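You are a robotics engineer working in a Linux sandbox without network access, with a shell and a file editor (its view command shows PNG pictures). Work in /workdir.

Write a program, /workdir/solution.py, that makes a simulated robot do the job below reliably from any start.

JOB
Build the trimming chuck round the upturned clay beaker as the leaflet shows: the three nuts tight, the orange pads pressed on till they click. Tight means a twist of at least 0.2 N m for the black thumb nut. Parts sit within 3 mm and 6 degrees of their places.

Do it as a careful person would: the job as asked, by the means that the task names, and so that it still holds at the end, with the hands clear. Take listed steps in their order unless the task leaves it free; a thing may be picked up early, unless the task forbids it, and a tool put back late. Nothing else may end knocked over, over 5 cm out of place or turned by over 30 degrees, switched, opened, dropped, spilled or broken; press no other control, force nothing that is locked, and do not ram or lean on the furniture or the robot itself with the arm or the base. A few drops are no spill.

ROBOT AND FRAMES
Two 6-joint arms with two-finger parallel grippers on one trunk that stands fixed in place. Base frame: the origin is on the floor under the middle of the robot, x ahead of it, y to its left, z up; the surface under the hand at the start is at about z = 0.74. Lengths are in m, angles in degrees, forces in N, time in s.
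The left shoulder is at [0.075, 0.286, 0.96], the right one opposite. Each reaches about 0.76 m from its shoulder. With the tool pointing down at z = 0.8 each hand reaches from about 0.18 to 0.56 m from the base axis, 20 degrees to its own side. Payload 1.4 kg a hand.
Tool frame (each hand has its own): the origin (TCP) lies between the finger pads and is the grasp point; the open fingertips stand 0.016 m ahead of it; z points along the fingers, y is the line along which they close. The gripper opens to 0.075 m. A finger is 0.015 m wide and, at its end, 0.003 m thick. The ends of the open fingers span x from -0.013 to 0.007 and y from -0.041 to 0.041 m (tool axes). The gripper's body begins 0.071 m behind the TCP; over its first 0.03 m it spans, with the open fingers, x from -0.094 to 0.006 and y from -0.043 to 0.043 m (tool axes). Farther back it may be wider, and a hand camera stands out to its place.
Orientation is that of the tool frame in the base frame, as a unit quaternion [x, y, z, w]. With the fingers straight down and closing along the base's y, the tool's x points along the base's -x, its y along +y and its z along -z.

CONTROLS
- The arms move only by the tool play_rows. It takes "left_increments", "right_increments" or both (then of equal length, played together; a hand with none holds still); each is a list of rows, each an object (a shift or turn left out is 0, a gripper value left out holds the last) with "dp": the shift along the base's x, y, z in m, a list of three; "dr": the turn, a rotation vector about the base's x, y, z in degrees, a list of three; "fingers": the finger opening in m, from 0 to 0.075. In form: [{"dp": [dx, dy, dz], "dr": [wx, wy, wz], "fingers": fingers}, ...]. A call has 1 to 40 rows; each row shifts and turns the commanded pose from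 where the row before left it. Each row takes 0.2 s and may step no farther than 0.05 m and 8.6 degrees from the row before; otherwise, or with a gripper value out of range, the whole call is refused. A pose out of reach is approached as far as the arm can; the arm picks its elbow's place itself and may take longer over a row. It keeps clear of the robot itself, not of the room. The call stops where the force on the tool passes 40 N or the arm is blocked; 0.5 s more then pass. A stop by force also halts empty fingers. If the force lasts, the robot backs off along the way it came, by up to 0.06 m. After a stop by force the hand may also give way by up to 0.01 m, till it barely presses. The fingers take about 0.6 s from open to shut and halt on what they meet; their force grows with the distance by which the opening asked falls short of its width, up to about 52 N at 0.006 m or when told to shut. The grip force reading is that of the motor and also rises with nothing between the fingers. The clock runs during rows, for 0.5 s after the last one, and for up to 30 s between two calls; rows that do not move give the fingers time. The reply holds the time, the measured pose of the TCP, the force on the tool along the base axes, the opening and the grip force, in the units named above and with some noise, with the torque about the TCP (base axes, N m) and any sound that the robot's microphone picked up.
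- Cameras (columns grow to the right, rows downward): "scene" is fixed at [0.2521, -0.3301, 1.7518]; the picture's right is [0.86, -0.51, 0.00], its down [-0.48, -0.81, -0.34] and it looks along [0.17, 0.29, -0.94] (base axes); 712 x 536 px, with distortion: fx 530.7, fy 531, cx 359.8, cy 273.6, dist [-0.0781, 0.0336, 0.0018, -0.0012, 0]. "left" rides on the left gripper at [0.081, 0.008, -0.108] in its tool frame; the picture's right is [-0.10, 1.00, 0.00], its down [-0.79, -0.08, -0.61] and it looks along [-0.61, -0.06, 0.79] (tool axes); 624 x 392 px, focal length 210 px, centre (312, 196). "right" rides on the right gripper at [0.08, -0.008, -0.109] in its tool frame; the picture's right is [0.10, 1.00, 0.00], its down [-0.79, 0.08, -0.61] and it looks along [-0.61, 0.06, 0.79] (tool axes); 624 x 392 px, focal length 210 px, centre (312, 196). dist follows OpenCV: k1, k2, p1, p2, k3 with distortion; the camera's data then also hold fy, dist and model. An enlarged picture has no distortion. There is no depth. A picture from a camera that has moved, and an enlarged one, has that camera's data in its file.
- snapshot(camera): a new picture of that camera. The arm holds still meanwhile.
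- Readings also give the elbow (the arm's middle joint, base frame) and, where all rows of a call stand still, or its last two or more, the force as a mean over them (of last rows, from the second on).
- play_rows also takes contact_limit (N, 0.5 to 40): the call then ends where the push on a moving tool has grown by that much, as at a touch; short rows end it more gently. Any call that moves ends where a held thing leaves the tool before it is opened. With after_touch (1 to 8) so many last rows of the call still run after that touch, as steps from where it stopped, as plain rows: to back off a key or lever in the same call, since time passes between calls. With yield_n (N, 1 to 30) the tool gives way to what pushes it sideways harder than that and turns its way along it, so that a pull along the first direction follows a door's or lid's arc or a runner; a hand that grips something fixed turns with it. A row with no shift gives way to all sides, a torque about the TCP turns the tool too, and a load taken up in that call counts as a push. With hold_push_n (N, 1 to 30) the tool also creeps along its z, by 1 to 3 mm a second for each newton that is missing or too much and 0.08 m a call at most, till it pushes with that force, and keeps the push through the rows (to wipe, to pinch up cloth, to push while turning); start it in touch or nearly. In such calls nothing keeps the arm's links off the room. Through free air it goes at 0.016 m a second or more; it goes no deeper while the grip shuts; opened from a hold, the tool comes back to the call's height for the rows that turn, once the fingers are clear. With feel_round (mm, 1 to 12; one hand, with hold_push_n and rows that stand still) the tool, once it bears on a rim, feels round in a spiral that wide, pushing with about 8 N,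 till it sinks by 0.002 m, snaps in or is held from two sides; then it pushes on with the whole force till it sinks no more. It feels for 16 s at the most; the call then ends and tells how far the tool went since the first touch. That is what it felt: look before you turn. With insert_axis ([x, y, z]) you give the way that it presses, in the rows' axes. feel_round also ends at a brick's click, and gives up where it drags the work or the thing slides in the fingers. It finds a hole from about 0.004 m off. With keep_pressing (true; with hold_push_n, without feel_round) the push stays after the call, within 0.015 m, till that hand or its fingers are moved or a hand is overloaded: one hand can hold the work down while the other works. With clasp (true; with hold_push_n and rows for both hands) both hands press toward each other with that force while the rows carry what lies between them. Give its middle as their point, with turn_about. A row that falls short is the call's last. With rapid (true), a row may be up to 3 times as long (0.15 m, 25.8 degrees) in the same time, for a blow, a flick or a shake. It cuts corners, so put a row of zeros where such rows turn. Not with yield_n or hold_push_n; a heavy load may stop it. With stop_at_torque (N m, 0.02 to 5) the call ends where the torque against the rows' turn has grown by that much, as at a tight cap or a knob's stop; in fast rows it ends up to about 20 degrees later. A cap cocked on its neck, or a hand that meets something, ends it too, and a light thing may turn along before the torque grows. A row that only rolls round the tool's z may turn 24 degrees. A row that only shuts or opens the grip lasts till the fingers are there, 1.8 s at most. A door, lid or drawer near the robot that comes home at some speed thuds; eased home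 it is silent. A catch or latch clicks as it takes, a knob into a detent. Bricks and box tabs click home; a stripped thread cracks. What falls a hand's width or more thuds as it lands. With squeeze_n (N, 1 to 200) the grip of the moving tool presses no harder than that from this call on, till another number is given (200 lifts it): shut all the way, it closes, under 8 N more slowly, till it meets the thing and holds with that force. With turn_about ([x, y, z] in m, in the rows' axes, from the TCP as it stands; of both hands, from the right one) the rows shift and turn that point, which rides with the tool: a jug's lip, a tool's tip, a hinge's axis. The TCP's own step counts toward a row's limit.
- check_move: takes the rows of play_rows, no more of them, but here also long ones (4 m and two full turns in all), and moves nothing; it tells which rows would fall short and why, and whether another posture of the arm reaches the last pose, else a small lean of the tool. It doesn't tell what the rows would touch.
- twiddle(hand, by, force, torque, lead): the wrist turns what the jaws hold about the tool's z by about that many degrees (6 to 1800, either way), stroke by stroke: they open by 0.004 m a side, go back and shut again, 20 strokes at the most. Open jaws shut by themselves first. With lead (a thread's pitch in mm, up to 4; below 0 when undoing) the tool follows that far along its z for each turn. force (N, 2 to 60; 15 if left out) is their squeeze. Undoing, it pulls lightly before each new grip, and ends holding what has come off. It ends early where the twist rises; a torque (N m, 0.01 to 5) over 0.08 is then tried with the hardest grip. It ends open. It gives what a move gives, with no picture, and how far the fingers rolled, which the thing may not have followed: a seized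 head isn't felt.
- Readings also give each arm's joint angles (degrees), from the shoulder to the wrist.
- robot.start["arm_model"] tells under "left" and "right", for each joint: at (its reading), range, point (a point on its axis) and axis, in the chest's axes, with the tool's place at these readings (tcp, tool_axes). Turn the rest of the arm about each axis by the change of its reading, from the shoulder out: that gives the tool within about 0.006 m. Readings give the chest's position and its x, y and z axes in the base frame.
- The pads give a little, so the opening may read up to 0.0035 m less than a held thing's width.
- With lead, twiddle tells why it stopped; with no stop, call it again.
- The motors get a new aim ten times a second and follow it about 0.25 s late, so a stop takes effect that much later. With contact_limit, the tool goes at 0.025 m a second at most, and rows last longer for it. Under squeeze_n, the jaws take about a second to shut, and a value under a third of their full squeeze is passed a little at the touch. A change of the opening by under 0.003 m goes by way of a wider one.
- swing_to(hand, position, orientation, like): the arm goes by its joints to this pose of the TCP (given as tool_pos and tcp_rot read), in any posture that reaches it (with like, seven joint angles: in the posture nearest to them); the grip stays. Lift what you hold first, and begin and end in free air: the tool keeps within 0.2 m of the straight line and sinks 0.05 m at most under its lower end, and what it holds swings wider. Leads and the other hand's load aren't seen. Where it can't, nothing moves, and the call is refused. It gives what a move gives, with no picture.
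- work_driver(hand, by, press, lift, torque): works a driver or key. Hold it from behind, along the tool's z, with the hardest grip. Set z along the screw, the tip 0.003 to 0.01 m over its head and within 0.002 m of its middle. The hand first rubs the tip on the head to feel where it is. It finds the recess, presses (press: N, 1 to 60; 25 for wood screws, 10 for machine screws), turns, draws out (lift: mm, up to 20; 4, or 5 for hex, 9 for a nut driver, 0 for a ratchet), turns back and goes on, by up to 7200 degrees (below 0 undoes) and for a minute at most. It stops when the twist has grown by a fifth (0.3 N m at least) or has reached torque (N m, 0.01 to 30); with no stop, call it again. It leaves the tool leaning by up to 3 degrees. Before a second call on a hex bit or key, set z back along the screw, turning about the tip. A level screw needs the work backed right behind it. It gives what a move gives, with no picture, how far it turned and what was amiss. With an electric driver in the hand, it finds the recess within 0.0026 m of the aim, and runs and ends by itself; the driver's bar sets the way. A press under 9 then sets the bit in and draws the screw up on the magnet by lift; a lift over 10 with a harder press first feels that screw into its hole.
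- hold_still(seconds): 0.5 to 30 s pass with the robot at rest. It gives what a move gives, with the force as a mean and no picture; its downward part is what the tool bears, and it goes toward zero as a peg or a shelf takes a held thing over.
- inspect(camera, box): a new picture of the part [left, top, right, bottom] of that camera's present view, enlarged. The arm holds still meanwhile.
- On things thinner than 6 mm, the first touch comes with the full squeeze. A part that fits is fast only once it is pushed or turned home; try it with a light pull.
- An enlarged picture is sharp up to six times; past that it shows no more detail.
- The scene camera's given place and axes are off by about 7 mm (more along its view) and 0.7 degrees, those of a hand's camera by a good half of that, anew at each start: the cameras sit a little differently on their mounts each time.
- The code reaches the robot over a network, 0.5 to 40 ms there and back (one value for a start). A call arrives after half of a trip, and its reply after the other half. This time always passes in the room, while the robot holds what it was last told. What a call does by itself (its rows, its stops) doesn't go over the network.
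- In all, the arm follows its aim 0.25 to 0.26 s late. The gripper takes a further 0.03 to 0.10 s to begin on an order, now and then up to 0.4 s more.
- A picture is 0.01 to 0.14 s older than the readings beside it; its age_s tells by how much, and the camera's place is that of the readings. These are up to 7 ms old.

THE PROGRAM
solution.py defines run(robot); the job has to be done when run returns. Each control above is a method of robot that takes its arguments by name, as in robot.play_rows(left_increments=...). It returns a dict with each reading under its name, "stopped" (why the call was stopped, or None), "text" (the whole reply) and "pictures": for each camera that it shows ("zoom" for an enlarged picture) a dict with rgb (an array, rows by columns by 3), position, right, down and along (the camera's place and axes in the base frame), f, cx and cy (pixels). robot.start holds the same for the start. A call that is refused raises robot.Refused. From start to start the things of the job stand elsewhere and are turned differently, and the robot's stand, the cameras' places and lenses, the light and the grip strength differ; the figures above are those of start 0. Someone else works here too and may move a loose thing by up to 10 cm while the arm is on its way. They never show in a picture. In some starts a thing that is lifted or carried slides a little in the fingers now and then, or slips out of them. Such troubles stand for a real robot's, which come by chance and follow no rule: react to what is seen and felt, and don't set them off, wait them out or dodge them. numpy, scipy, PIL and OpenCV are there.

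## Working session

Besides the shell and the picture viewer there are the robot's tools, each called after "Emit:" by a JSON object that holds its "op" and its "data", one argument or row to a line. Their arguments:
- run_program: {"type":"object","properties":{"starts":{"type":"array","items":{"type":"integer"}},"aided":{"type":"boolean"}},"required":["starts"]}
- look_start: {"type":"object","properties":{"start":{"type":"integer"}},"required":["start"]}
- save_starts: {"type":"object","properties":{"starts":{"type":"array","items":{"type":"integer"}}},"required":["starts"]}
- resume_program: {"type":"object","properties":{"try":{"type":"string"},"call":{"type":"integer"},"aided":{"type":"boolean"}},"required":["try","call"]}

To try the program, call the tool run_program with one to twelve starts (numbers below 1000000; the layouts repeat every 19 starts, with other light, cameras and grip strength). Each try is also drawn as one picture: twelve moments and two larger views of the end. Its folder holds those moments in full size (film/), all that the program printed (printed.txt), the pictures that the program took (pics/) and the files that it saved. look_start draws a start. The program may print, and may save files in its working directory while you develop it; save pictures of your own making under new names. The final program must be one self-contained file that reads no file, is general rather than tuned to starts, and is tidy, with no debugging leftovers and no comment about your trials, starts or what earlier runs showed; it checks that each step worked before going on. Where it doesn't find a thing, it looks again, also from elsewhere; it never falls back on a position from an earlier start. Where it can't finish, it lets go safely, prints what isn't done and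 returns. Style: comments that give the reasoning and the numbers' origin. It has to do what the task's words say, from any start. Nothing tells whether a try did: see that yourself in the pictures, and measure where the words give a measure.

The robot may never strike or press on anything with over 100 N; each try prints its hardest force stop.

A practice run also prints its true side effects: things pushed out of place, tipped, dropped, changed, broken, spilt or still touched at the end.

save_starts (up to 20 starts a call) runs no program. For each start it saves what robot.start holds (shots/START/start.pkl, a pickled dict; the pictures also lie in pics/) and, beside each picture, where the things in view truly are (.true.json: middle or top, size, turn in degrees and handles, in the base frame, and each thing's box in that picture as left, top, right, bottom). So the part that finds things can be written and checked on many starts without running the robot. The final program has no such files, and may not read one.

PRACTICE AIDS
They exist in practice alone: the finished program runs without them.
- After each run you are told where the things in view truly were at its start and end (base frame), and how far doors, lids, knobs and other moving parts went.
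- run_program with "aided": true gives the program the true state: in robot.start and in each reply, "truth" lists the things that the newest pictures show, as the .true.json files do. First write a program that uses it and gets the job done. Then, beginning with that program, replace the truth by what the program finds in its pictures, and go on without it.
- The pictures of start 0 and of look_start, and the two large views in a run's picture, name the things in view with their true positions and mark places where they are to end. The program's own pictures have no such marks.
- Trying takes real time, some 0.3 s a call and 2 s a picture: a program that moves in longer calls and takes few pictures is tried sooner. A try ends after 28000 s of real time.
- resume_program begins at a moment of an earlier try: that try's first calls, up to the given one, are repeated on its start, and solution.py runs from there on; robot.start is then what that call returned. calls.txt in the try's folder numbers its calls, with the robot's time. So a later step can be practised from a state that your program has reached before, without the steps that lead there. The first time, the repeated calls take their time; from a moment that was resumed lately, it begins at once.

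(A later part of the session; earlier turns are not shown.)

```bash
cd /workdir; sed -n 300,560p src/70_moves.py; cat dev/h2.py; cat dev/stub_full.py; cat dev/lib.py; cat solution.py
```

```text
                total, share = (table[turn] for table in chained(first.costs, rest))
                pose = upright(*place, heading(thing.pose) + AZIMUTHS[share])
                moves.append(Move(total + regrip, thing, *first.choice(share, self.arms), depth, pose))
        return min(moves, key=lambda move: move.cost)

    def plan_fallen(self, thing, goal, rise, relief):
        """The same for a part that lies.

        Taken with the fingers leaning toward its foot, it can be tipped upright without the hand
        getting level. Where it points the wrong way for that, it is first laid down anew.
        """
        def costs(tools, spare=RELEASE, **options):
            openings = open_for(kind, spare), open_for(kind, 0)
            return np.array([awkwardness(arm, tools, relief, openings, **options) for arm in self.arms])

        def best(total, placed, pose):
            arm, grip = np.unravel_index(total.argmin(), total.shape)
            return Move(total.min(), thing, self.arms[arm], *grips[grip], placed(arm, grip), PLAIN, pose)

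        kind, ahead = thing.kind, np.arctan2(thing.pose[1, 2], thing.pose[0, 2])
        grips = list(itertools.product(PITCHES, (ahead, ahead + np.pi)))
        held = inverse(thing.pose) @ [fallen_grip(kind, thing.pose, way, pitch) for pitch, way in grips]
        here, steep = costs(thing.pose @ held, 6 * MM), held[:, 2, 2] < -np.sin(20 * DEG)
        spins = np.array([upright(0, 0, 0, azimuth) for azimuth in AZIMUTHS])
        moves, tipped = [], np.full_like(here, np.inf)
        for pose in [goal, *(upright(*place) for place in self.stands(thing, relief)[:4])]:
            tools = pose @ spins @ held[:, None]
            there = np.full((*here.shape, len(spins)), np.inf)
            there[:, steep] = costs(tools[steep], rise=rise) + REGRIP * (pose is not goal)
            tipped = np.minimum(tipped, there.min(2))
            moves.append(best(here + there.min(2), lambda a, g: azimuth_of(tools[g, there[a, g].argmin()]), pose))
        lying = shifted(thing.pose, [*-thing.middle[:2], FALLEN[kind][0] * MM - thing.place[2]])
        for place, turn in itertools.product(self.spare_spots(thing, relief, 4), AZIMUTHS[::3]):
            pose = upright(*place, turn) @ lying
            there = costs(pose @ held, 6 * MM, slack=4 * MM)
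            moves.append(best(here + there + 2 * REGRIP + (there + tipped).min(), lambda a, g: None, pose))
        return min(moves, key=lambda move: move.cost)

    def straddle(self, arm, thing, azimuth, pitch, depth=PLAIN, spare=7 * MM):
        """Bring the open fingers down on both sides of a part, looking at each stage."""
        clear = thing.shape.height - (GRIPS[thing.kind][1] + depth[0]) * MM

        def grip(height=0.0):
            return raised(grip_pose(thing.kind, thing.pose, azimuth, pitch, depth), height)

        self.travel(arm, pulled_in(arm, [grip(clear + 25 * MM)])[0], open_for(thing.kind, spare))
        self.make_room(arm, [grip()])
        self.find_again(thing, 25 * MM, arm)
        arm.glide(grip(clear + 4 * MM))
        self.find_again(thing, 5 * MM, arm)
        arm.glide(grip())
        self.find_again(thing, 5 * MM, arm)
        if norm(gap(grip(), arm.pose)[:3]) > 1.2 * MM:
            arm.glide(grip())

    def grasp(self, move):
        arm, thing = move.arm, move.thing
        print("plan", thing.kind, round(move.cost, 2), arm.side, round(move.pitch / DEG), round(wrap(move.taken) / DEG), move.placed and round(wrap(move.placed) / DEG), "lying" * int(thing.fallen), move.depth, thing.place, move.goal[:3, 3])  # DEV
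        width, tips, squeeze = GRIPS[thing.kind]
        self.last_move = move
        self.straddle(arm, thing, move.taken, move.pitch, move.depth)
        arm.set_fingers(0.0, squeeze_n=squeeze)
        if abs(arm.opening - width * MM) > 4.5 * MM:
            raise self.astray(thing, "was not between the fingers")
        arm.heard_click = thing.watched = False
        arm.held, arm.grip, arm.grip_spread = thing, inverse(arm.pose) @ thing.pose, FRESH_GRIP
        arm.grip[1, 3] -= carry(arm.grip, [0, 0, (tips + 4) * MM])[1]     # the jaws centre it

    def pick(self, move):
        self.grasp(move)
        move.arm.glide(pulled_in(move.arm, [raised(move.arm.pose, 25 * MM)], 4 * MM)[0])
        self.check_hold(move.arm)

    def check_hold(self, arm, *watchers):
        """See how the part sits in the fingers now, as it may have slid."""
        thing = arm.held
        if arm.opening < (GRIPS[thing.kind][0] - 5) * MM:
            raise Trouble(f"the {thing.kind} has slipped out")
        arm.grip_spread = FRESH_GRIP
        self.find_again(thing, 12 * MM, arm, *watchers)

    def holding(self, arm, pose, azimuth, height=0.0):
        """The tool pose that puts the held part over pose; a round one may face any way."""
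        if arm.held.kind != "slider" and azimuth is not None:
            pose = pose @ upright(0, 0, 0, azimuth - azimuth_of(pose @ inverse(arm.grip)))
        return raised(pose @ inverse(arm.grip), height)

    def lower(self, arm, pose, azimuth, end, leg=6 * MM, give=3 * MM):
        """Bring the held part down to a height over pose, or until it bears.

        The arm is a spring of some 2 N/mm, so how far it stays behind its command tells the
        push better than the force reading does. The joints' friction alone can hold it back by
        3 mm, but then it keeps moving. Returns the height that the part got to.
        """
        def reached():
            return (arm.pose @ arm.grip)[2, 3] - pose[2, 3]

        height = reached() - max(arm.lag[2], 0)
        while height > end + 1e-6:
            heights, before = np.linspace(height, max(height - leg, end), 4)[1:], reached()
            height = heights[-1]
            if not arm.reach_for([self.holding(arm, pose, azimuth, h) for h in heights]):
                raise Trouble(f"the {arm.side} arm was stopped with the {arm.held.kind}")
            if arm.lag[2] > give + 3 * MM * (before - reached() > 0.4 * leg):
                break
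        return reached()

    def let_go(self, arm):
        """Take the push off, open the fingers a little and draw them up clear of the part."""
        thing = arm.held
        arm.play([nudged(arm.reading, np.r_[0, 0, -MM, 0, 0, 0])] * 2)
        thing.pose, thing.spread = arm.pose @ arm.grip, doubt(2, 2)
        arm.held = None
        arm.set_fingers(open_for(thing.kind, RELEASE), squeeze_n=200)
        self.rise_from(arm, thing)

    def rise_from(self, arm, thing):
        clear = thing.shape.height - GRIPS[thing.kind][1] * MM + 12 * MM
        arm.glide(pulled_in(arm, [raised(arm.pose, clear)], 3 * MM)[0])

    def set_down(self, arm, pose, azimuth):
        """Put the held part on the table."""
        thing = arm.held
        self.travel(arm, self.holding(arm, pose, azimuth, 30 * MM))
        self.check_hold(arm)
        arm.glide(self.holding(arm, pose, azimuth, 6 * MM))
        self.lower(arm, pose, azimuth, -12 * MM, leg=3 * MM, give=2.5 * MM)
        self.let_go(arm)
        thing.pose, thing.spread = nudged(pose, gap(thing.pose, pose) * [1, 1, 0, 0, 0, 1]), STANDING
        self.find_again(thing, 10 * MM, arm)

    def fetch(self, things, goal, rise, onward=()):
        """Get one of the parts in hand, held so that it can go to the goal; the last move."""
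        for _ in range(5):
            move = min((self.plan(thing, goal, rise, onward) for thing in things), key=lambda move: move.cost)
            things = [move.thing]
            if np.isfinite(move.cost):
                self.pick(move)
                if move.goal is goal:
                    return move
                self.set_down(move.arm, move.goal, move.placed)
            elif move.thing.fallen or self.takeable(move.thing):
                break
            else:
                self.free_up(move.thing)
        raise self.astray(things[0], "cannot be brought to its place")

    def put_aside(self, arm):
        """Stand the held part wherever that is easiest."""
        thing, relief = arm.held, self.relief()
        options = [upright(*place, azimuth) for place in self.stands(thing, relief) for azimuth in AZIMUTHS]
        tools = np.array(options).reshape(-1, 4, 4) @ inverse(arm.grip)
        costs = awkwardness(arm, tools, relief, [open_for(thing.kind)], slack=3 * MM)
        if not np.isfinite(costs).any():
            raise Trouble(f"there is no place to put the {thing.kind}")
        self.set_down(arm, options[costs.argmin()], azimuth_of(tools[costs.argmin()]))

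    # ------------------------------------------------------------ parts that no hand can take

    def takeable(self, thing, *without, extra=()):
        relief = self.relief(thing, *without, extra=extra)
        return np.isfinite(self.costs(thing.kind, thing.place, relief, slack=MM).min())

    def carry_off(self, thing):
        """Carry a part to a spare spot that the finished chuck leaves open; whether that can be done."""
        here = self.costs(thing.kind, thing.place, self.relief(thing))
        later, moves = self.relief(thing, extra=self.ghosts), []
        for place in self.spare_spots(thing, later) if np.isfinite(here.min()) else ():
            way = Carry(thing.kind, here, self.costs(thing.kind, place, later, slack=3 * MM))
            turn = way.costs.argmin()
            pose = upright(*place, heading(thing.pose) + AZIMUTHS[turn])
            moves.append(Move(way.costs[turn], thing, *way.choice(turn, self.arms), PLAIN, pose))
        move = min(moves, key=lambda move: move.cost, default=None)
        if move is None or not np.isfinite(move.cost):
            return False
        self.pick(move)
        self.set_down(move.arm, move.goal, move.placed)
        return True

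    def free_up(self, thing, later=()):
        """See to it that a part can be taken, even once the later things stand in the chuck."""
        for _ in range(4):
            if self.takeable(thing, extra=later):
                return
            neighbours = [other for other in self.things if other.kind not in ("rack", "rod")
                          and not other.fitted and not other.fallen and 0 < apart(other.pose, thing.pose) < 0.2]
            if not (self.carry_off(thing) or self.rake(thing, later) or any(
                    self.takeable(thing, other) and self.carry_off(other) for other in neighbours)):
                break
        raise self.astray(thing, "is where no hand can take it")

    def rake_ways(self, thing, later):
        """Clear ways to push a part, as (awkwardness of taking it afterwards, angle, shifts)."""
        relief, ahead = self.relief(thing), self.relief(thing, extra=later)
        body = carry(thing.pose, part_skin(thing.kind, 5 * MM)) + MM * UP
        for angle, length in itertools.product(AZIMUTHS[::2], (0.03, 0.055, 0.08)):
            shifts = np.outer(np.linspace(-RAKE_GAP, length, 8), rot(UP * angle)[:, 0])
            end = thing.place + shifts[-1]
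            if self.on_table(end) and relief.clearance(body + shifts[1:, None]).min() > 7 * MM:
                # Where one push is not enough, it should at least bring the part nearer.
                then = min(self.costs(thing.kind, end, ahead, slack=4 * MM).min(),
                           100 * min(arm.bearing(end)[1] for arm in self.arms))
                yield then + 40 * length, angle, shifts

    def rake(self, thing, later):
        """Draw a part toward where it can be taken; whether there is a way to.

        A slider held on its side is a hook that reaches 5 cm beyond the fingers, and the hand
        is then rolled so that its camera no longer keeps it from leaning.
        """
        rakes = [other for other in self.loose("slider") if other is not thing and self.takeable(other)]
        relief, best = self.relief(thing), (np.inf,)
        for then, angle, shifts in sorted(self.rake_ways(thing, later), key=lambda way: way[0]) if rakes else ():
            for slope in np.arange(15, 166, 15) * DEG if then + 6 < best[0] else ():
                pose = rake_pose(thing, angle, slope)
                if relief.clearance(carry(pose, part_skin("slider", 5 * MM)) + shifts[:, None]).min() > 5 * MM:
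                    hold = self.costs_at("slider", shifted(pose, shifts[0]), relief, [shifts[-1] - shifts[0]],
                                         rise=40 * MM, slack=4 * MM)
                    cost = then + hold[:, PITCHES < 46 * DEG].min()     # as it can be taken off the table
                    if cost < best[0]:
                        best = cost, angle, slope, shifts
        if best[0] == np.inf:
            return False
        cost, angle, slope, shifts = best
        print("push", thing.kind, thing.place, round(cost, 1), round(angle / DEG), round(slope / DEG), shifts[-1] / MM)  # DEV
        start = shifted(rake_pose(thing, angle, slope), shifts[0])
        arm = self.fetch(rakes, start, 40 * MM, [shifts[-1] - shifts[0]]).arm

        def beside(shift, height=0.0):
            pose = self.holding(arm, shifted(rake_pose(thing, angle, slope), shift), None, height)
            return pulled_in(arm, [pose], 2 * MM)[0]

        self.travel(arm, beside(shifts[0], 40 * MM))
        self.check_hold(arm)
        for height in (15 * MM, 0.0):
            self.find_again(thing, 40 * MM, arm)
            arm.glide(beside(shifts[0], height))
        self.find_again(thing, 40 * MM, arm)
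        arm.glide(beside(shifts[-1]), 4 * MM)
        print("   pushed", np.round(arm.lag[:3] / MM, 1), arm.force)  # DEV
        for height in (0.0, 40 * MM):
            arm.glide(beside(shifts[-1] + shifts[0], height))
        thing.pose, thing.spread = shifted(thing.pose, shifts[-1]), doubt((8, 8, 0.2), (0.1, 0.1, 15))
        thing.watched = False
        self.find_again(thing, 35 * MM, arm)
        self.put_aside(arm)
        return True
"""dev runner: real Job with logging"""
from h import *
import h, traceback
h.KEEP=False
def start(robot):
    robot=Count(robot); H=Job(robot); instrument(H); watch(H); return H
def watch(H):
    import lib
    find=Overview.find
    if not hasattr(Overview,'_w'):
        Overview._w=1
        def f(s,kind,*a,**k):
            n=len(s.eyes.things); find(s,kind,*a,**k)
            if s.log: print(f'  find[{s.name}]',kind,[(float(q),*map(float,p),*['lying']*int(l),*['no']*(not ok)) for q,p,l,ok in s.log[:4]])
        Overview.find=f
        sv=Hands.survey
        def g(s):
            sv(s); n=s.robot.n
            rel=s.relief().layers[0].reshape(Relief.CELLS)
            cv2.imwrite(f'M{n:04d}.png',cv2.applyColorMap(((rel-TABLE)/0.2*255).clip(0,255).astype(np.uint8),cv2.COLORMAP_JET)[130:620,130:830][::-1,::-1])
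            print('MISSING',{k:n-sum(t.kind==k for t in s.things) for k,n in KIT.items() if sum(t.kind==k for t in s.things)<n},'cal',[show6(gap(a.mount,a.given_mount))[:3] for a in s.arms])
        Hands.survey=g
        ns=Job.next_seat
        def nx(s):
            seat=ns(s); print('=====',seat,'call',s.robot.n,'t',s.robot.t)
            if seat: save(s,f's_{tag()}_{s.robot.n}')
            return seat
        Job.next_seat=nx
def tag(): return os.path.basename(os.getcwd())

def go(H,fn):
    """run fn, keeping the chatter in log.txt and printing only its tail"""
    import io,contextlib
    with open('log.txt','w',buffering=1) as f, contextlib.redirect_stdout(f):
        try: fn()
        except BaseException: traceback.print_exc(file=f)
    L=open('log.txt').read().split('\n')
    print('\n'.join(l[:170] for l in L if l.startswith('!!')))
    print('\n'.join(l[:170] for l in L[-3:]))

def whole(H,fresh=True):
    def f():
        try:
            if fresh: H.lay_out()
            H.build(); print('BUILT',H.robot.t)
        except H.mishaps as t:
            H.free_hands(); print('GAVE UP',repr(t))
    go(H,f)
import sys; sys.path.insert(0,'/workdir/dev')
from h2 import *
def run(robot):
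    whole(start(robot))
import glob,pickle,json,sys,traceback
for _f in sorted(glob.glob('/workdir/src/*.py')): exec(compile(open(_f).read(),_f,'exec'))
np.set_printoptions(precision=2,suppress=True,linewidth=170)
def loadpic(path):
    d=json.load(open(path.replace('.png','.json'))); d['rgb']=cv2.imread(path)[...,::-1]; return Picture(d)
def draw(sightings,scale=1,img=None):
    p=sightings[0].picture
    im=cv2.resize(p.rgb[...,::-1],None,fx=scale,fy=scale,interpolation=cv2.INTER_CUBIC) if img is None else img
    for s in sightings:
        s.search(4)
        if not s.count: continue
        miss,tr=s.misses(1.0)
        for q,m,t in zip(s.pixels,miss,tr):
            c=(0,255,0) if abs(m)<1.5 and t>0.02 else (255,0,255)
            x,y=((q+0.5)*scale-0.5).round().astype(int)
            im[y:y+1+(scale>1),x:x+1+(scale>1)]=c
    return im
def tile(ims,cols,path):
    h=max(i.shape[0] for i in ims); w=max(i.shape[1] for i in ims)
    T=[np.pad(i,((0,h-i.shape[0]),(0,w-i.shape[1]),(0,0))) for i in ims]
    while len(T)%cols: T.append(np.zeros((h,w,3),np.uint8))
    cv2.imwrite(path,np.vstack([np.hstack(T[i:i+cols]) for i in range(0,len(T),cols)]))
def show6(v): return np.r_[v[:3]*1000,v[3:]/DEG].round(2)
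import sys; sys.path.insert(0,'/workdir/dev')
from h2 import *
def run(robot):
    H=start(robot)
    def drop(kind,goal):
        t=H.loose(kind)[0]; m=H.plan(t,goal,30*MM); H.pick(m); a=m.arm
        rng=np.random.default_rng(int(abs(t.place[0])*1e5)); way=rot(UP*rng.uniform(0,6.3))[:,0]
        a.glide(pulled_in(a,[shifted(a.pose,UP*20*MM+way*20*MM)])[0])
        a.play([nudged(a.command,np.r_[way*k*25*MM,0,0,0]) for k in (1,2,3)],0.05)
        print('DROPPED',kind)
    def retry(fn):
        for k in range(3):
            try:
                H.free_hands(); H.survey(); fn(); return print('!! RECOVERED after',k)
            except Trouble as e:
                print('!!',e)
                if H.last_move: H.shun(H.last_move)
    def f():
        H.lay_out()
        seat=[s for s in H.seats if s.kind=='pin'][0]
        drop('pin',seat.goal); retry(lambda: H.fill(seat))
        hole=H.loose('rod')[0].pose
        drop('rod',hole)
        def back():
            t=[t for t in H.loose('rod') if t.fallen or t.place[2]>TABLE+.01 or t.place[2]<TABLE+.002]
            if not t: return print('!! no rod out of the rack',len(H.loose('rod')))
            m=H.fetch(t[:1],hole,35*MM); H.set_down(m.arm,hole,m.placed)
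        retry(back)
    go(H,f)
```

```bash
cd /workdir; cp solution.py dev/stub_drop.py; cat > dev/build.py <<'EOF'
"""src/*.py -> solution.py without the DEV lines"""
import glob,ast,sys,re,collections
head=open('/workdir/dev/head.txt').read()
text=head+''.join(open(f).read() for f in sorted(glob.glob('/workdir/src/*.py')))
text='\n'.join(l for l in text.split('\n') if not l.rstrip().endswith('# DEV'))
tree=ast.parse(text)
out=sys.argv[1] if len(sys.argv)>1 else '/workdir/solution.py'
open(out,'w').write(text)
print(out,len(text.split('\n')),'lines')
for i,l in enumerate(text.split('\n'),1):
    if len(l)>110: print('long',i,len(l))
# names that are stored but never loaded
loads=collections.Counter(n.id for n in ast.walk(tree) if isinstance(n,ast.Name) and isinstance(n.ctx,ast.Load))
attrs=collections.Counter(n.attr for n in ast.walk(tree) if isinstance(n,ast.Attribute) and isinstance(n.ctx,ast.Load))
for n in ast.walk(tree):
    if isinstance(n,(ast.FunctionDef,ast.ClassDef)) and not n.name.startswith('__') and not loads[n.name] and not attrs[n.name] and n.name!='run': print('unused def',n.name)
    if isinstance(n,ast.Attribute) and isinstance(n.ctx,ast.Store) and not attrs[n.attr]: print('unused attr',n.attr,n.lineno)
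    if isinstance(n,ast.FunctionDef):
        l={m.id for m in ast.walk(n) if isinstance(m,ast.Name) and isinstance(m.ctx,ast.Load)}
        for m in ast.walk(n):
            if isinstance(m,ast.Name) and isinstance(m.ctx,ast.Store) and m.id not in l and m.id!='_': print('unused local',m.id,m.lineno)
            if isinstance(m,ast.arg) and m.arg not in l and m.arg not in('self','cls','_'): print('unused arg',m.arg,m.lineno)
for n in tree.body:
    if isinstance(n,ast.Assign):
        for m in ast.walk(n):
            if isinstance(m,ast.Name) and isinstance(m.ctx,ast.Store) and not loads[m.id]: print('unused global',m.id)
    if isinstance(n,(ast.Import,ast.ImportFrom)):
        for a in n.names:
            if not loads[a.asname or a.name]: print('unused import',a.name)
import builtins
stored={n.id for n in ast.walk(tree) if isinstance(n,ast.Name) and isinstance(n.ctx,ast.Store)}|{n.arg for n in ast.walk(tree) if isinstance(n,ast.arg)}|{n.name for n in ast.walk(tree) if isinstance(n,(ast.FunctionDef,ast.ClassDef,ast.ExceptHandler))}|{a.asname or a.name for n in ast.walk(tree) if isinstance(n,(ast.Import,ast.ImportFrom)) for a in n.names}
print('undefined',[k for k in loads if k not in stored and not hasattr(builtins,k)])
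EOF
cat > dev/head.txt <<'EOF'
"""Builds the trimming chuck round the upturned beaker, in the order of the leaflet.

Neither the arms' readings nor the cameras' stated places are true to the millimetre that the
job needs. So the edges of the parts' known shapes are fitted to enlarged pictures, together with
the poses of the hands, all in one frame that is tied to the chuck's plate. Each part is taken
with a grip that is planned to clear everything else, steered over its seat by eye, worked in
under a light push and checked. After any mishap the table is surveyed afresh and the step is
tried again in a different way.
"""

EOF
python dev/build.py
```

```text
/workdir/solution.py 2429 lines
long 1374 111
long 1725 114
long 1815 114
long 1969 112
long 1996 113
long 1999 111
long 2133 111
long 2259 111
unused arg camera 1170
unused attr force 745
undefined []
```

```bash
cd /workdir; ls runs | tail -8; for s in 28 30 33 35; do echo "=== $s"; grep -v "^   \(at\|lowered\)" runs/033_start$s/log.txt | grep -n "DROPPED\|!!\|plan\|MISSING\|final\|lying" | cut -c1-220 | head -50; done
```

```text
032_start25
032_start27
032_start31
032_start32
033_start28
033_start30
033_start33
033_start35
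=== 28
14:MISSING {} cal [array([-3.17,  4.28,  0.72]), array([-6.45, -0.82,  5.08])]
15:plan pin 0.09 right 12 -5 15  (0, 0) [ 0.55 -0.33  0.74] [ 0.51 -0.17  0.76]
20:DROPPED pin
29:  find[scene] pin [(0.58, 0.513, -0.346, 'lying', 'no')]
31:  find[scene] pin [(0.68, 0.513, -0.346, 'lying')]
34:MISSING {} cal [array([-3.17,  4.28,  0.72]), array([-6.45, -0.82,  5.08])]
35:plan pin 6.76 right 12 39 None lying (0, 0) [ 0.49 -0.36  0.75] [ 0.29 -0.11  0.75]
40:!! note stopped in row 10 (right hand): the held thing left the tool; the commanded pose is now the measured one
41:!! the right arm was stopped on its way
50:  find[scene] pin [(0.49, 0.458, -0.249, 'lying', 'no'), (0.41, 0.435, -0.23, 'lying', 'no'), (0.36, 0.516, -0.288, 'lying', 'no')]
51:  find[scene] pin [(0.5, 0.458, -0.249, 'lying', 'no'), (0.37, 0.516, -0.288, 'lying', 'no'), (0.34, 0.435, -0.231, 'lying', 'no'), (0.33, 0.437, -0.269, 'lying', 'no')]
54:  find[left] pin [(0.44, 0.464, -0.224, 'lying', 'no')]
55:  find[left] pin [(0.48, 0.431, -0.205, 'lying', 'no'), (0.4, 0.459, -0.22, 'lying', 'no')]
56:  find[right] pin [(0.46, 0.517, -0.287, 'lying', 'no'), (0.35, 0.746, -0.175, 'lying', 'no')]
57:  find[right] pin [(0.48, 0.509, -0.297, 'lying', 'no'), (0.43, 0.742, -0.153, 'lying', 'no')]
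58:  find[left] pin [(0.41, 0.445, -0.226, 'lying', 'no'), (0.33, 0.426, -0.246, 'lying', 'no')]
59:  find[right] pin [(0.53, 0.517, -0.287, 'lying', 'no')]
60:  find[left] pin [(0.49, 0.429, -0.234, 'lying', 'no'), (0.45, 0.46, -0.249, 'lying', 'no'), (0.44, 0.756, -0.151, 'lying', 'no')]
61:  find[right] pin [(0.39, 0.745, -0.308, 'lying', 'no'), (0.35, 0.516, -0.284, 'lying', 'no'), (0.34, 0.461, -0.221, 'lying', 'no')]
62:  find[scene] pin [(0.51, 0.458, -0.249, 'lying', 'no'), (0.39, 0.226, -0.216, 'lying', 'no'), (0.38, 0.516, -0.288, 'lying', 'no')]
63:  find[scene] pin [(0.49, 0.458, -0.249, 'lying', 'no'), (0.38, 0.516, -0.288, 'lying', 'no')]
64:  find[left] pin [(0.45, 0.456, -0.21, 'lying')]
65:MISSING {} cal [array([-3.17,  4.28,  0.72]), array([-6.45, -0.82,  5.08])]
66:!! the pin cannot be brought to its place
75:  find[scene] pin [(0.49, 0.458, -0.249, 'lying', 'no'), (0.41, 0.435, -0.23, 'lying', 'no'), (0.39, 0.516, -0.288, 'lying', 'no')]
76:  find[scene] pin [(0.49, 0.458, -0.249, 'lying', 'no'), (0.37, 0.516, -0.288, 'lying', 'no'), (0.35, 0.437, -0.269, 'lying', 'no'), (0.34, 0.435, -0.231, 'lying', 'no')]
79:  find[left] pin [(0.35, 0.647, -0.113, 'lying', 'no'), (0.33, 0.465, -0.222, 'lying', 'no')]
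80:  find[left] pin [(0.38, 0.43, -0.207, 'lying', 'no'), (0.28, 0.461, -0.222, 'lying', 'no')]
81:  find[right] pin [(0.5, 0.517, -0.287, 'lying', 'no'), (0.33, 0.441, -0.273, 'lying', 'no')]
82:  find[right] pin [(0.48, 0.508, -0.297, 'lying', 'no'), (0.36, 0.74, -0.137, 'lying', 'no')]
83:  find[left] pin [(0.43, 0.464, -0.243, 'lying', 'no'), (0.33, 0.448, -0.219, 'lying', 'no')]
84:  find[right] pin [(0.56, 0.516, -0.288, 'lying')]
85:MISSING {} cal [array([-3.17,  4.28,  0.72]), array([-6.45, -0.82,  5.08])]
86:!! the pin cannot be brought to its place
87:plan rod 0.29 right 12 -25 -30  (0, 0) [ 0.39 -0.43  0.75] [ 0.39 -0.43  0.75]
92:DROPPED rod
94:  find[scene] rod [(0.89, 0.401, -0.39), (0.86, 0.377, -0.475), (0.5, 0.444, -0.447, 'lying', 'no')]
101:  find[scene] pin [(0.5, 0.455, -0.453, 'lying', 'no'), (0.49, 0.458, -0.249, 'lying', 'no'), (0.4, 0.435, -0.23, 'lying', 'no'), (0.29, 0.516, -0.288, 'lying', 'no')]
102:  find[scene] rod [(0.53, 0.444, -0.447, 'lying', 'no')]
103:  find[scene] pin [(0.57, 0.432, -0.444, 'lying', 'no'), (0.49, 0.455, -0.453, 'lying', 'no'), (0.47, 0.458, -0.249, 'lying', 'no'), (0.29, 0.516, -0.288, 'lying', 'no')]
106:  find[left] rod [(0.48, 0.445, -0.444, 'lying', 'no')]
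107:  find[left] pin [(0.49, 0.437, -0.348, 'lying', 'no'), (0.32, 0.464, -0.223, 'lying', 'no')]
108:  find[left] rod [(0.35, 0.718, -0.145, 'lying', 'no')]
109:  find[left] pin [(0.4, 0.431, -0.207, 'lying', 'no'), (0.35, 0.715, -0.131, 'lying', 'no'), (0.33, 0.435, -0.238, 'lying', 'no'), (0.27, 0.46, -0.222, 'lying', 'no')]
110:  find[right] rod [(0.76, 0.444, -0.445, 'lying')]
111:  find[right] pin [(0.66, 0.424, -0.338, 'lying'), (0.35, 0.517, -0.287, 'lying', 'no')]
112:MISSING {} cal [array([-3.17,  4.28,  0.72]), array([-6.45, -0.82,  5.08])]
113:plan rod 8.82 right 36 -17 None lying (0, 0) [ 0.41 -0.43  0.74] [ 0.29 -0.08  0.74]
120:plan rod 4.19 right -18 27 -41 lying (0, 0) [ 0.3  -0.07  0.74] [ 0.39 -0.43  0.75]
132:   final rod for the rack [2.  1.9] 0.3
=== 30
17:MISSING {} cal [array([ 4.38,  1.5 , -2.68]), array([ 2.52,  0.68, -4.08])]
18:plan pin 0.09 right 12 -5 15  (0, 0) [ 0.39 -0.34  0.74] [ 0.53 -0.16  0.76]
23:DROPPED pin
32:  find[scene] pin [(0.52, 0.397, -0.355, 'lying', 'no'), (0.38, 0.49, -0.238, 'lying', 'no'), (0.33, 0.464, -0.239, 'lying', 'no')]
33:  find[scene] pin [(0.67, 0.412, -0.122, 'lying'), (0.58, 0.397, -0.355, 'lying', 'no'), (0.46, 0.321, -0.162, 'no'), (0.43, 0.484, -0.256, 'lying', 'no')]
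37:MISSING {} cal [array([ 4.38,  1.5 , -2.68]), array([ 2.52,  0.68, -4.08])]
38:!! the pin cannot be brought to its place
47:  find[scene] pin [(0.56, 0.397, -0.356, 'lying', 'no'), (0.39, 0.486, -0.236, 'lying', 'no'), (0.38, 0.473, -0.26, 'lying', 'no')]
48:  find[scene] pin [(0.59, 0.397, -0.355, 'lying', 'no'), (0.47, 0.299, -0.185, 'no'), (0.47, 0.414, -0.122, 'lying', 'no'), (0.4, 0.486, -0.257, 'lying', 'no')]
52:  find[left] pin [(0.76, 0.395, -0.359, 'lying'), (0.51, 0.474, -0.226, 'lying', 'no')]
53:MISSING {} cal [array([ 4.38,  1.5 , -2.68]), array([ 2.52,  0.68, -4.08])]
54:plan pin 8.87 right 27 -54 None lying (0, 0) [ 0.38 -0.34  0.75] [0.35 0.07 0.75]
61:plan pin 3.72 left -24 21 -44 lying (0, 0) [0.35 0.07 0.75] [ 0.53 -0.16  0.76]
63:!! the pin is not where it should be
72:  find[scene] pin [(0.48, 0.352, 0.12, 'lying', 'no'), (0.4, 0.49, -0.238, 'lying', 'no'), (0.37, 0.472, -0.26, 'lying', 'no')]
73:  find[scene] pin [(0.51, 0.415, -0.121, 'lying', 'no'), (0.47, 0.319, -0.164, 'no'), (0.45, 0.367, -0.151, 'no'), (0.37, 0.486, -0.257, 'lying', 'no')]
77:  find[left] pin [(0.5, 0.354, 0.124, 'lying', 'no'), (0.5, 0.473, -0.227, 'lying', 'no'), (0.34, 0.698, -0.314, 'lying', 'no')]
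78:  find[left] pin [(0.37, 0.473, -0.221, 'lying', 'no'), (0.37, 0.347, 0.128, 'lying', 'no')]
79:  find[right] pin [(0.69, 0.354, 0.124, 'lying'), (0.45, 0.464, -0.26, 'lying', 'no')]
80:MISSING {} cal [array([ 4.38,  1.5 , -2.68]), array([ 2.52,  0.68, -4.08])]
81:plan pin 3.4 left -24 -9 -44 lying (0, 0) [0.33 0.13 0.75] [ 0.53 -0.16  0.76]
84:!! the pin is not where it should be
85:plan rod 0.93 right 12 -50 -45  (0, 0) [ 0.46 -0.38  0.74] [ 0.46 -0.38  0.74]
90:DROPPED rod
92:  find[scene] rod [(0.82, 0.45, -0.425), (0.78, 0.442, -0.468), (0.58, 0.402, -0.376, 'lying', 'no'), (0.56, 0.372, -0.372, 'no')]
99:  find[scene] pin [(0.62, 0.414, -0.381, 'lying', 'no'), (0.38, 0.37, -0.373, 'no'), (0.37, 0.49, -0.238, 'lying', 'no'), (0.37, 0.352, 0.119, 'lying', 'no')]
100:  find[scene] rod [(0.64, 0.402, -0.129, 'no'), (0.58, 0.402, -0.375, 'lying', 'no'), (0.54, 0.373, -0.373, 'no'), (0.4, 0.314, -0.165, 'no')]
101:  find[scene] pin [(0.48, 0.406, -0.379, 'lying', 'no'), (0.45, 0.314, -0.163, 'no'), (0.45, 0.371, -0.372, 'no'), (0.43, 0.363, -0.15, 'no')]
104:  find[left] rod [(0.37, 0.702, -0.359, 'lying', 'no'), (0.35, 0.4, -0.369, 'lying', 'no')]
106:  find[left] pin [(0.5, 0.401, -0.377, 'lying', 'no'), (0.47, 0.474, -0.227, 'lying', 'no'), (0.39, 0.354, 0.124, 'lying', 'no')]
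107:  find[left] rod [(0.36, 0.683, -0.34, 'lying', 'no'), (0.35, 0.336, 0.131, 'lying', 'no')]
108:  find[left] pin [(0.38, 0.467, -0.235, 'lying', 'no'), (0.29, 0.347, 0.128, 'lying', 'no')]
109:  find[right] rod [(0.79, 0.399, -0.378, 'lying')]
110:  find[right] pin [(0.48, 0.354, 0.124, 'lying', 'no'), (0.44, 0.45, -0.25, 'lying', 'no')]
111:  find[left] pin [(0.4, 0.349, 0.127, 'lying', 'no')]
112:  find[right] pin [(0.36, 0.464, -0.262, 'lying', 'no'), (0.36, 0.707, -0.17, 'lying', 'no')]
113:  find[left] pin [(0.53, 0.357, 0.122, 'lying', 'no'), (0.48, 0.47, -0.244, 'lying', 'no')]
114:  find[right] pin [(0.55, 0.354, 0.127, 'lying', 'no'), (0.45, 0.691, -0.307, 'lying', 'no')]
115:  find[scene] pin [(0.41, 0.49, -0.238, 'lying', 'no'), (0.4, 0.24, -0.079, 'lying', 'no'), (0.35, 0.456, -0.248, 'lying', 'no'), (0.33, 0.352, 0.118, 'lying', 'no')]
116:  find[scene] pin [(0.37, 0.486, -0.236, 'lying', 'no'), (0.33, 0.352, 0.119, 'lying', 'no')]
117:  find[left] pin [(0.47, 0.474, -0.214, 'lying'), (0.39, 0.349, 0.127, 'lying', 'no')]
118:MISSING {} cal [array([ 4.38,  1.5 , -2.68]), array([ 2.52,  0.68, -4.08])]
119:plan rod 4.79 right 45 -10 75 lying (0, 0) [ 0.43 -0.38  0.74] [ 0.46 -0.38  0.74]
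130:   final rod for the rack [3.1 1.2] 1.2
131:!! the rod for the rack does not sit right
140:  find[scene] pin [(0.35, 0.473, -0.227, 'lying', 'no'), (0.34, 0.352, 0.119, 'lying', 'no'), (0.34, 0.456, -0.248, 'lying', 'no')]
141:  find[scene] pin [(0.48, 0.365, -0.154, 'no'), (0.47, 0.309, -0.168, 'lying', 'no'), (0.46, 0.411, -0.124, 'lying', 'no'), (0.35, 0.473, -0.234, 'lying', 'no')]
145:  find[left] pin [(0.57, 0.48, -0.217, 'lying', 'no'), (0.39, 0.354, 0.124, 'lying', 'no'), (0.33, 0.526, -0.474, 'lying', 'no')]
146:  find[left] pin [(0.49, 0.47, -0.21, 'lying', 'no'), (0.35, 0.458, -0.249, 'lying', 'no'), (0.27, 0.35, 0.126, 'lying', 'no')]
147:  find[right] pin [(0.49, 0.354, 0.124, 'lying', 'no'), (0.42, 0.462, -0.259, 'lying', 'no')]
=== 33
14:MISSING {} cal [array([-3.94, -0.09,  6.39]), array([-1.01, -2.08,  1.27])]
15:plan pin 0.5 right 15 10 25  (0, 0) [ 0.56 -0.25  0.74] [ 0.52 -0.11  0.76]
20:!! note right hand out of reach, approached as far as the arm can: row 1 (row 1: the arm can't take that pose from this posture; short by 0.017 m and 0.0 degrees)
21:DROPPED pin
30:  find[scene] pin [(0.53, 0.602, -0.251, 'lying', 'no')]
31:  find[scene] pin [(0.72, 0.602, -0.25, 'lying'), (0.54, 0.298, 0.21, 'lying', 'no')]
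34:MISSING {} cal [array([-3.94, -0.09,  6.39]), array([-1.01, -2.08,  1.27])]
35:!! the pin cannot be brought to its place
44:  find[scene] pin [(0.54, 0.603, -0.25, 'lying', 'no')]
45:  find[scene] pin [(0.59, 0.298, 0.21, 'lying', 'no'), (0.41, 0.602, -0.248, 'lying', 'no'), (0.36, 0.271, 0.138, 'lying', 'no')]
48:  find[left] pin [(0.53, 0.702, -0.11, 'lying', 'no')]
49:  find[left] pin [(0.42, 0.688, -0.106, 'lying', 'no'), (0.35, 0.682, -0.24, 'lying', 'no')]
50:  find[right] pin [(0.5, 0.701, -0.109, 'lying', 'no'), (0.43, 0.606, -0.253, 'lying', 'no')]
51:  find[right] pin [(0.4, 0.6, -0.256, 'lying', 'no'), (0.36, 0.695, -0.105, 'lying', 'no')]
52:  find[left] pin [(0.49, 0.406, -0.131, 'lying', 'no'), (0.43, 0.695, -0.102, 'lying', 'no')]
53:  find[right] pin [(0.46, 0.603, -0.253, 'lying', 'no'), (0.45, 0.697, -0.11, 'lying', 'no')]
54:  find[left] pin [(0.41, 0.706, -0.108, 'lying', 'no')]
55:  find[right] pin [(0.57, 0.603, -0.251, 'lying'), (0.41, 0.694, -0.265, 'lying', 'no'), (0.39, 0.698, -0.118, 'lying', 'no')]
56:MISSING {} cal [array([-3.94, -0.09,  6.39]), array([-1.01, -2.08,  1.27])]
57:!! the pin cannot be brought to its place
66:  find[scene] pin [(0.37, 0.602, -0.25, 'lying', 'no'), (0.34, 0.488, 0.252, 'no')]
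67:  find[scene] pin [(0.58, 0.3, 0.213, 'lying', 'no'), (0.49, 0.383, -0.279, 'no'), (0.36, 0.603, -0.25, 'lying', 'no'), (0.35, 0.273, 0.142, 'lying', 'no')]
70:  find[left] pin [(0.35, 0.7, -0.146, 'lying', 'no'), (0.35, 0.318, -0.287, 'lying', 'no')]
71:  find[left] pin [(0.46, 0.456, -0.018, 'lying', 'no'), (0.34, 0.688, -0.089, 'lying', 'no')]
72:  find[right] pin [(0.54, 0.701, -0.11, 'lying', 'no'), (0.34, 0.605, -0.253, 'lying', 'no')]
73:  find[right] pin [(0.4, 0.875, 0.268, 'lying', 'no'), (0.34, 0.695, -0.116, 'lying', 'no'), (0.34, 0.601, -0.255, 'lying', 'no'), (0.34, 0.571, -0.466, 'lying', 'no')]
74:  find[left] pin [(0.47, 0.466, -0.016, 'lying', 'no'), (0.44, 0.406, -0.133, 'lying', 'no'), (0.39, 0.695, -0.105, 'lying', 'no')]
75:  find[right] pin [(0.43, 0.698, -0.1, 'lying', 'no'), (0.34, 0.604, -0.254, 'lying', 'no')]
76:  find[left] pin [(0.44, 0.705, -0.135, 'lying', 'no'), (0.43, 0.706, -0.106, 'lying', 'no')]
77:  find[right] pin [(0.5, 0.699, -0.117, 'lying', 'no'), (0.39, 0.695, -0.271, 'lying', 'no'), (0.37, 0.603, -0.251, 'lying', 'no')]
78:  find[scene] pin [(0.39, 0.603, -0.25, 'lying', 'no')]
79:  find[scene] pin [(0.4, 0.603, -0.25, 'lying', 'no')]
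80:  find[left] pin [(0.48, 0.696, -0.112, 'lying'), (0.42, 0.462, -0.019, 'lying'), (0.4, 0.405, -0.125, 'lying')]
81:MISSING {} cal [array([-3.94, -0.09,  6.39]), array([-1.01, -2.08,  1.27])]
82:!! the pin cannot be brought to its place
83:plan rod 1.43 right 12 -40 -40  (0, 0) [ 0.35 -0.29  0.74] [ 0.35 -0.29  0.74]
88:DROPPED rod
97:  find[scene] pin [(0.31, 0.603, -0.251, 'lying', 'no')]
98:  find[scene] rod [(0.45, 0.599, -0.253, 'lying', 'no'), (0.44, 0.379, -0.276, 'no'), (0.33, 0.292, 0.219, 'lying', 'no')]
99:  find[scene] pin [(0.53, 0.296, 0.213, 'lying', 'no'), (0.5, 0.383, -0.28, 'no'), (0.38, 0.603, -0.25, 'lying', 'no'), (0.37, 0.268, 0.142, 'lying', 'no')]
103:  find[left] pin [(0.35, 0.702, -0.121, 'lying', 'no')]
104:  find[left] pin [(0.28, 0.688, -0.099, 'lying', 'no')]
105:  find[right] rod [(0.49, 0.396, -0.297, 'no'), (0.34, 0.598, -0.254, 'lying', 'no')]
106:  find[right] pin [(0.35, 0.701, -0.121, 'lying', 'no'), (0.33, 0.605, -0.253, 'lying', 'no')]
107:  find[right] rod [(0.5, 0.395, -0.287, 'no'), (0.37, 0.594, -0.256, 'lying', 'no')]
108:  find[right] pin [(0.34, 0.694, -0.262, 'lying', 'no'), (0.29, 0.601, -0.256, 'lying', 'no'), (0.29, 0.694, -0.105, 'lying', 'no')]
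109:  find[left] rod [(0.48, 0.385, -0.34, 'no'), (0.36, 0.697, -0.145, 'lying', 'no')]
110:  find[left] pin [(0.47, 0.406, -0.134, 'lying', 'no'), (0.34, 0.696, -0.108, 'lying', 'no')]
111:  find[right] rod [(0.42, 0.395, -0.292, 'no'), (0.38, 0.597, -0.255, 'lying', 'no')]
112:  find[right] pin [(0.34, 0.698, -0.109, 'lying', 'no'), (0.33, 0.604, -0.254, 'lying', 'no')]
=== 35
17:MISSING {} cal [array([ 1.83, -1.23, -1.59]), array([-3.49, -1.7 , -3.56])]
18:plan pin 0.58 right 18 15 5  (0, 0) [ 0.44 -0.19  0.74] [ 0.59 -0.25  0.76]
23:DROPPED pin
32:  find[scene] pin [(0.38, 0.438, -0.201, 'lying', 'no')]
33:  find[scene] pin [(0.53, 0.439, -0.2, 'lying', 'no'), (0.49, 0.416, -0.227, 'lying', 'no')]
36:  find[left] pin [(0.59, 0.44, -0.199, 'lying', 'no')]
37:  find[left] pin [(0.52, 0.434, -0.19, 'lying', 'no')]
38:  find[right] pin [(0.58, 0.438, -0.201, 'lying', 'no')]
39:  find[right] pin [(0.76, 0.435, -0.199, 'lying')]
40:MISSING {} cal [array([ 1.83, -1.23, -1.59]), array([-3.49, -1.7 , -3.56])]
41:plan pin 5.56 right -27 128 5 lying (0, 0) [ 0.45 -0.22  0.75] [ 0.59 -0.25  0.76]
51:   final pin [0.7 0.5] 0.3
52:!! RECOVERED after 0
53:plan rod 0.11 right 12 -15 -15  (0, 0) [ 0.43 -0.41  0.75] [ 0.43 -0.41  0.75]
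58:DROPPED rod
69:  find[left] rod [(0.38, 0.723, -0.186, 'lying', 'no')]
71:  find[left] rod [(0.86, 0.429, -0.482), (0.8, 0.428, -0.44), (0.41, 0.734, -0.197, 'lying', 'no')]
72:MISSING {} cal [array([ 1.83, -1.23, -1.59]), array([-3.49, -1.7 , -3.56])]
73:!! no rod out of the rack 3
74:!! RECOVERED after 0
```

```bash
cd /workdir; head -20 solution.py; wc -l solution.py; ls dev; ls runs/032_start25 | head -20; ls runs/032_start25/pics | wc -l; tail -5 runs/032_start25/calls.txt; df -h /workdir | tail -1
```

```text
"""Builds the trimming chuck round the upturned beaker, in the order of the leaflet.

Neither the arms' readings nor the cameras' stated places are true to the millimetre that the
job needs. So the edges of the parts' known shapes are fitted to enlarged pictures, together with
the poses of the hands, all in one frame that is tied to the chuck's plate. Each part is taken
with a grip that is planned to clear everything else, steered over its seat by eye, worked in
under a light push and checked. After any mishap the table is surveyed afresh and the step is
tried again in a different way.
"""

import collections
import contextlib
import functools
import itertools
import re

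import cv2
import numpy as np
from scipy import ndimage
from scipy.linalg import block_diag
2428 solution.py
__pycache__
build.py
ctx.sh
dims.py
ed.py
h.py
h2.py
head.txt
ins.py
kin.py
kin0.py
lib.py
m1.py
m2.py
m3.py
m4.py
m5.py
mont.py
stub_drop.py
stub_full.py
stub_notight.py
sv.py
t1.py
t10.py
t2.py
t3.py
t4.py
t5.py
t6.py
t7.py
t8.py
t9.py
x.py
L0005.jpg
L0052.jpg
L0056.jpg
L0064.jpg
L0065.jpg
L0066.jpg
L0067.jpg
L0068.jpg
L0069.jpg
L0070.jpg
L0071.jpg
L0072.jpg
L0073.jpg
L0074.jpg
L0076.jpg
L0078.jpg
L0080.jpg
L0084.jpg
L0088.jpg
L0090.jpg
878
1071 1469.9 s inspect
1072 1470.0 s inspect
1073 1471.3 s inspect
1074 1471.3 s inspect
1075 1471.3 s inspect
/dev/vda        252G   11G   71G  14% /
```

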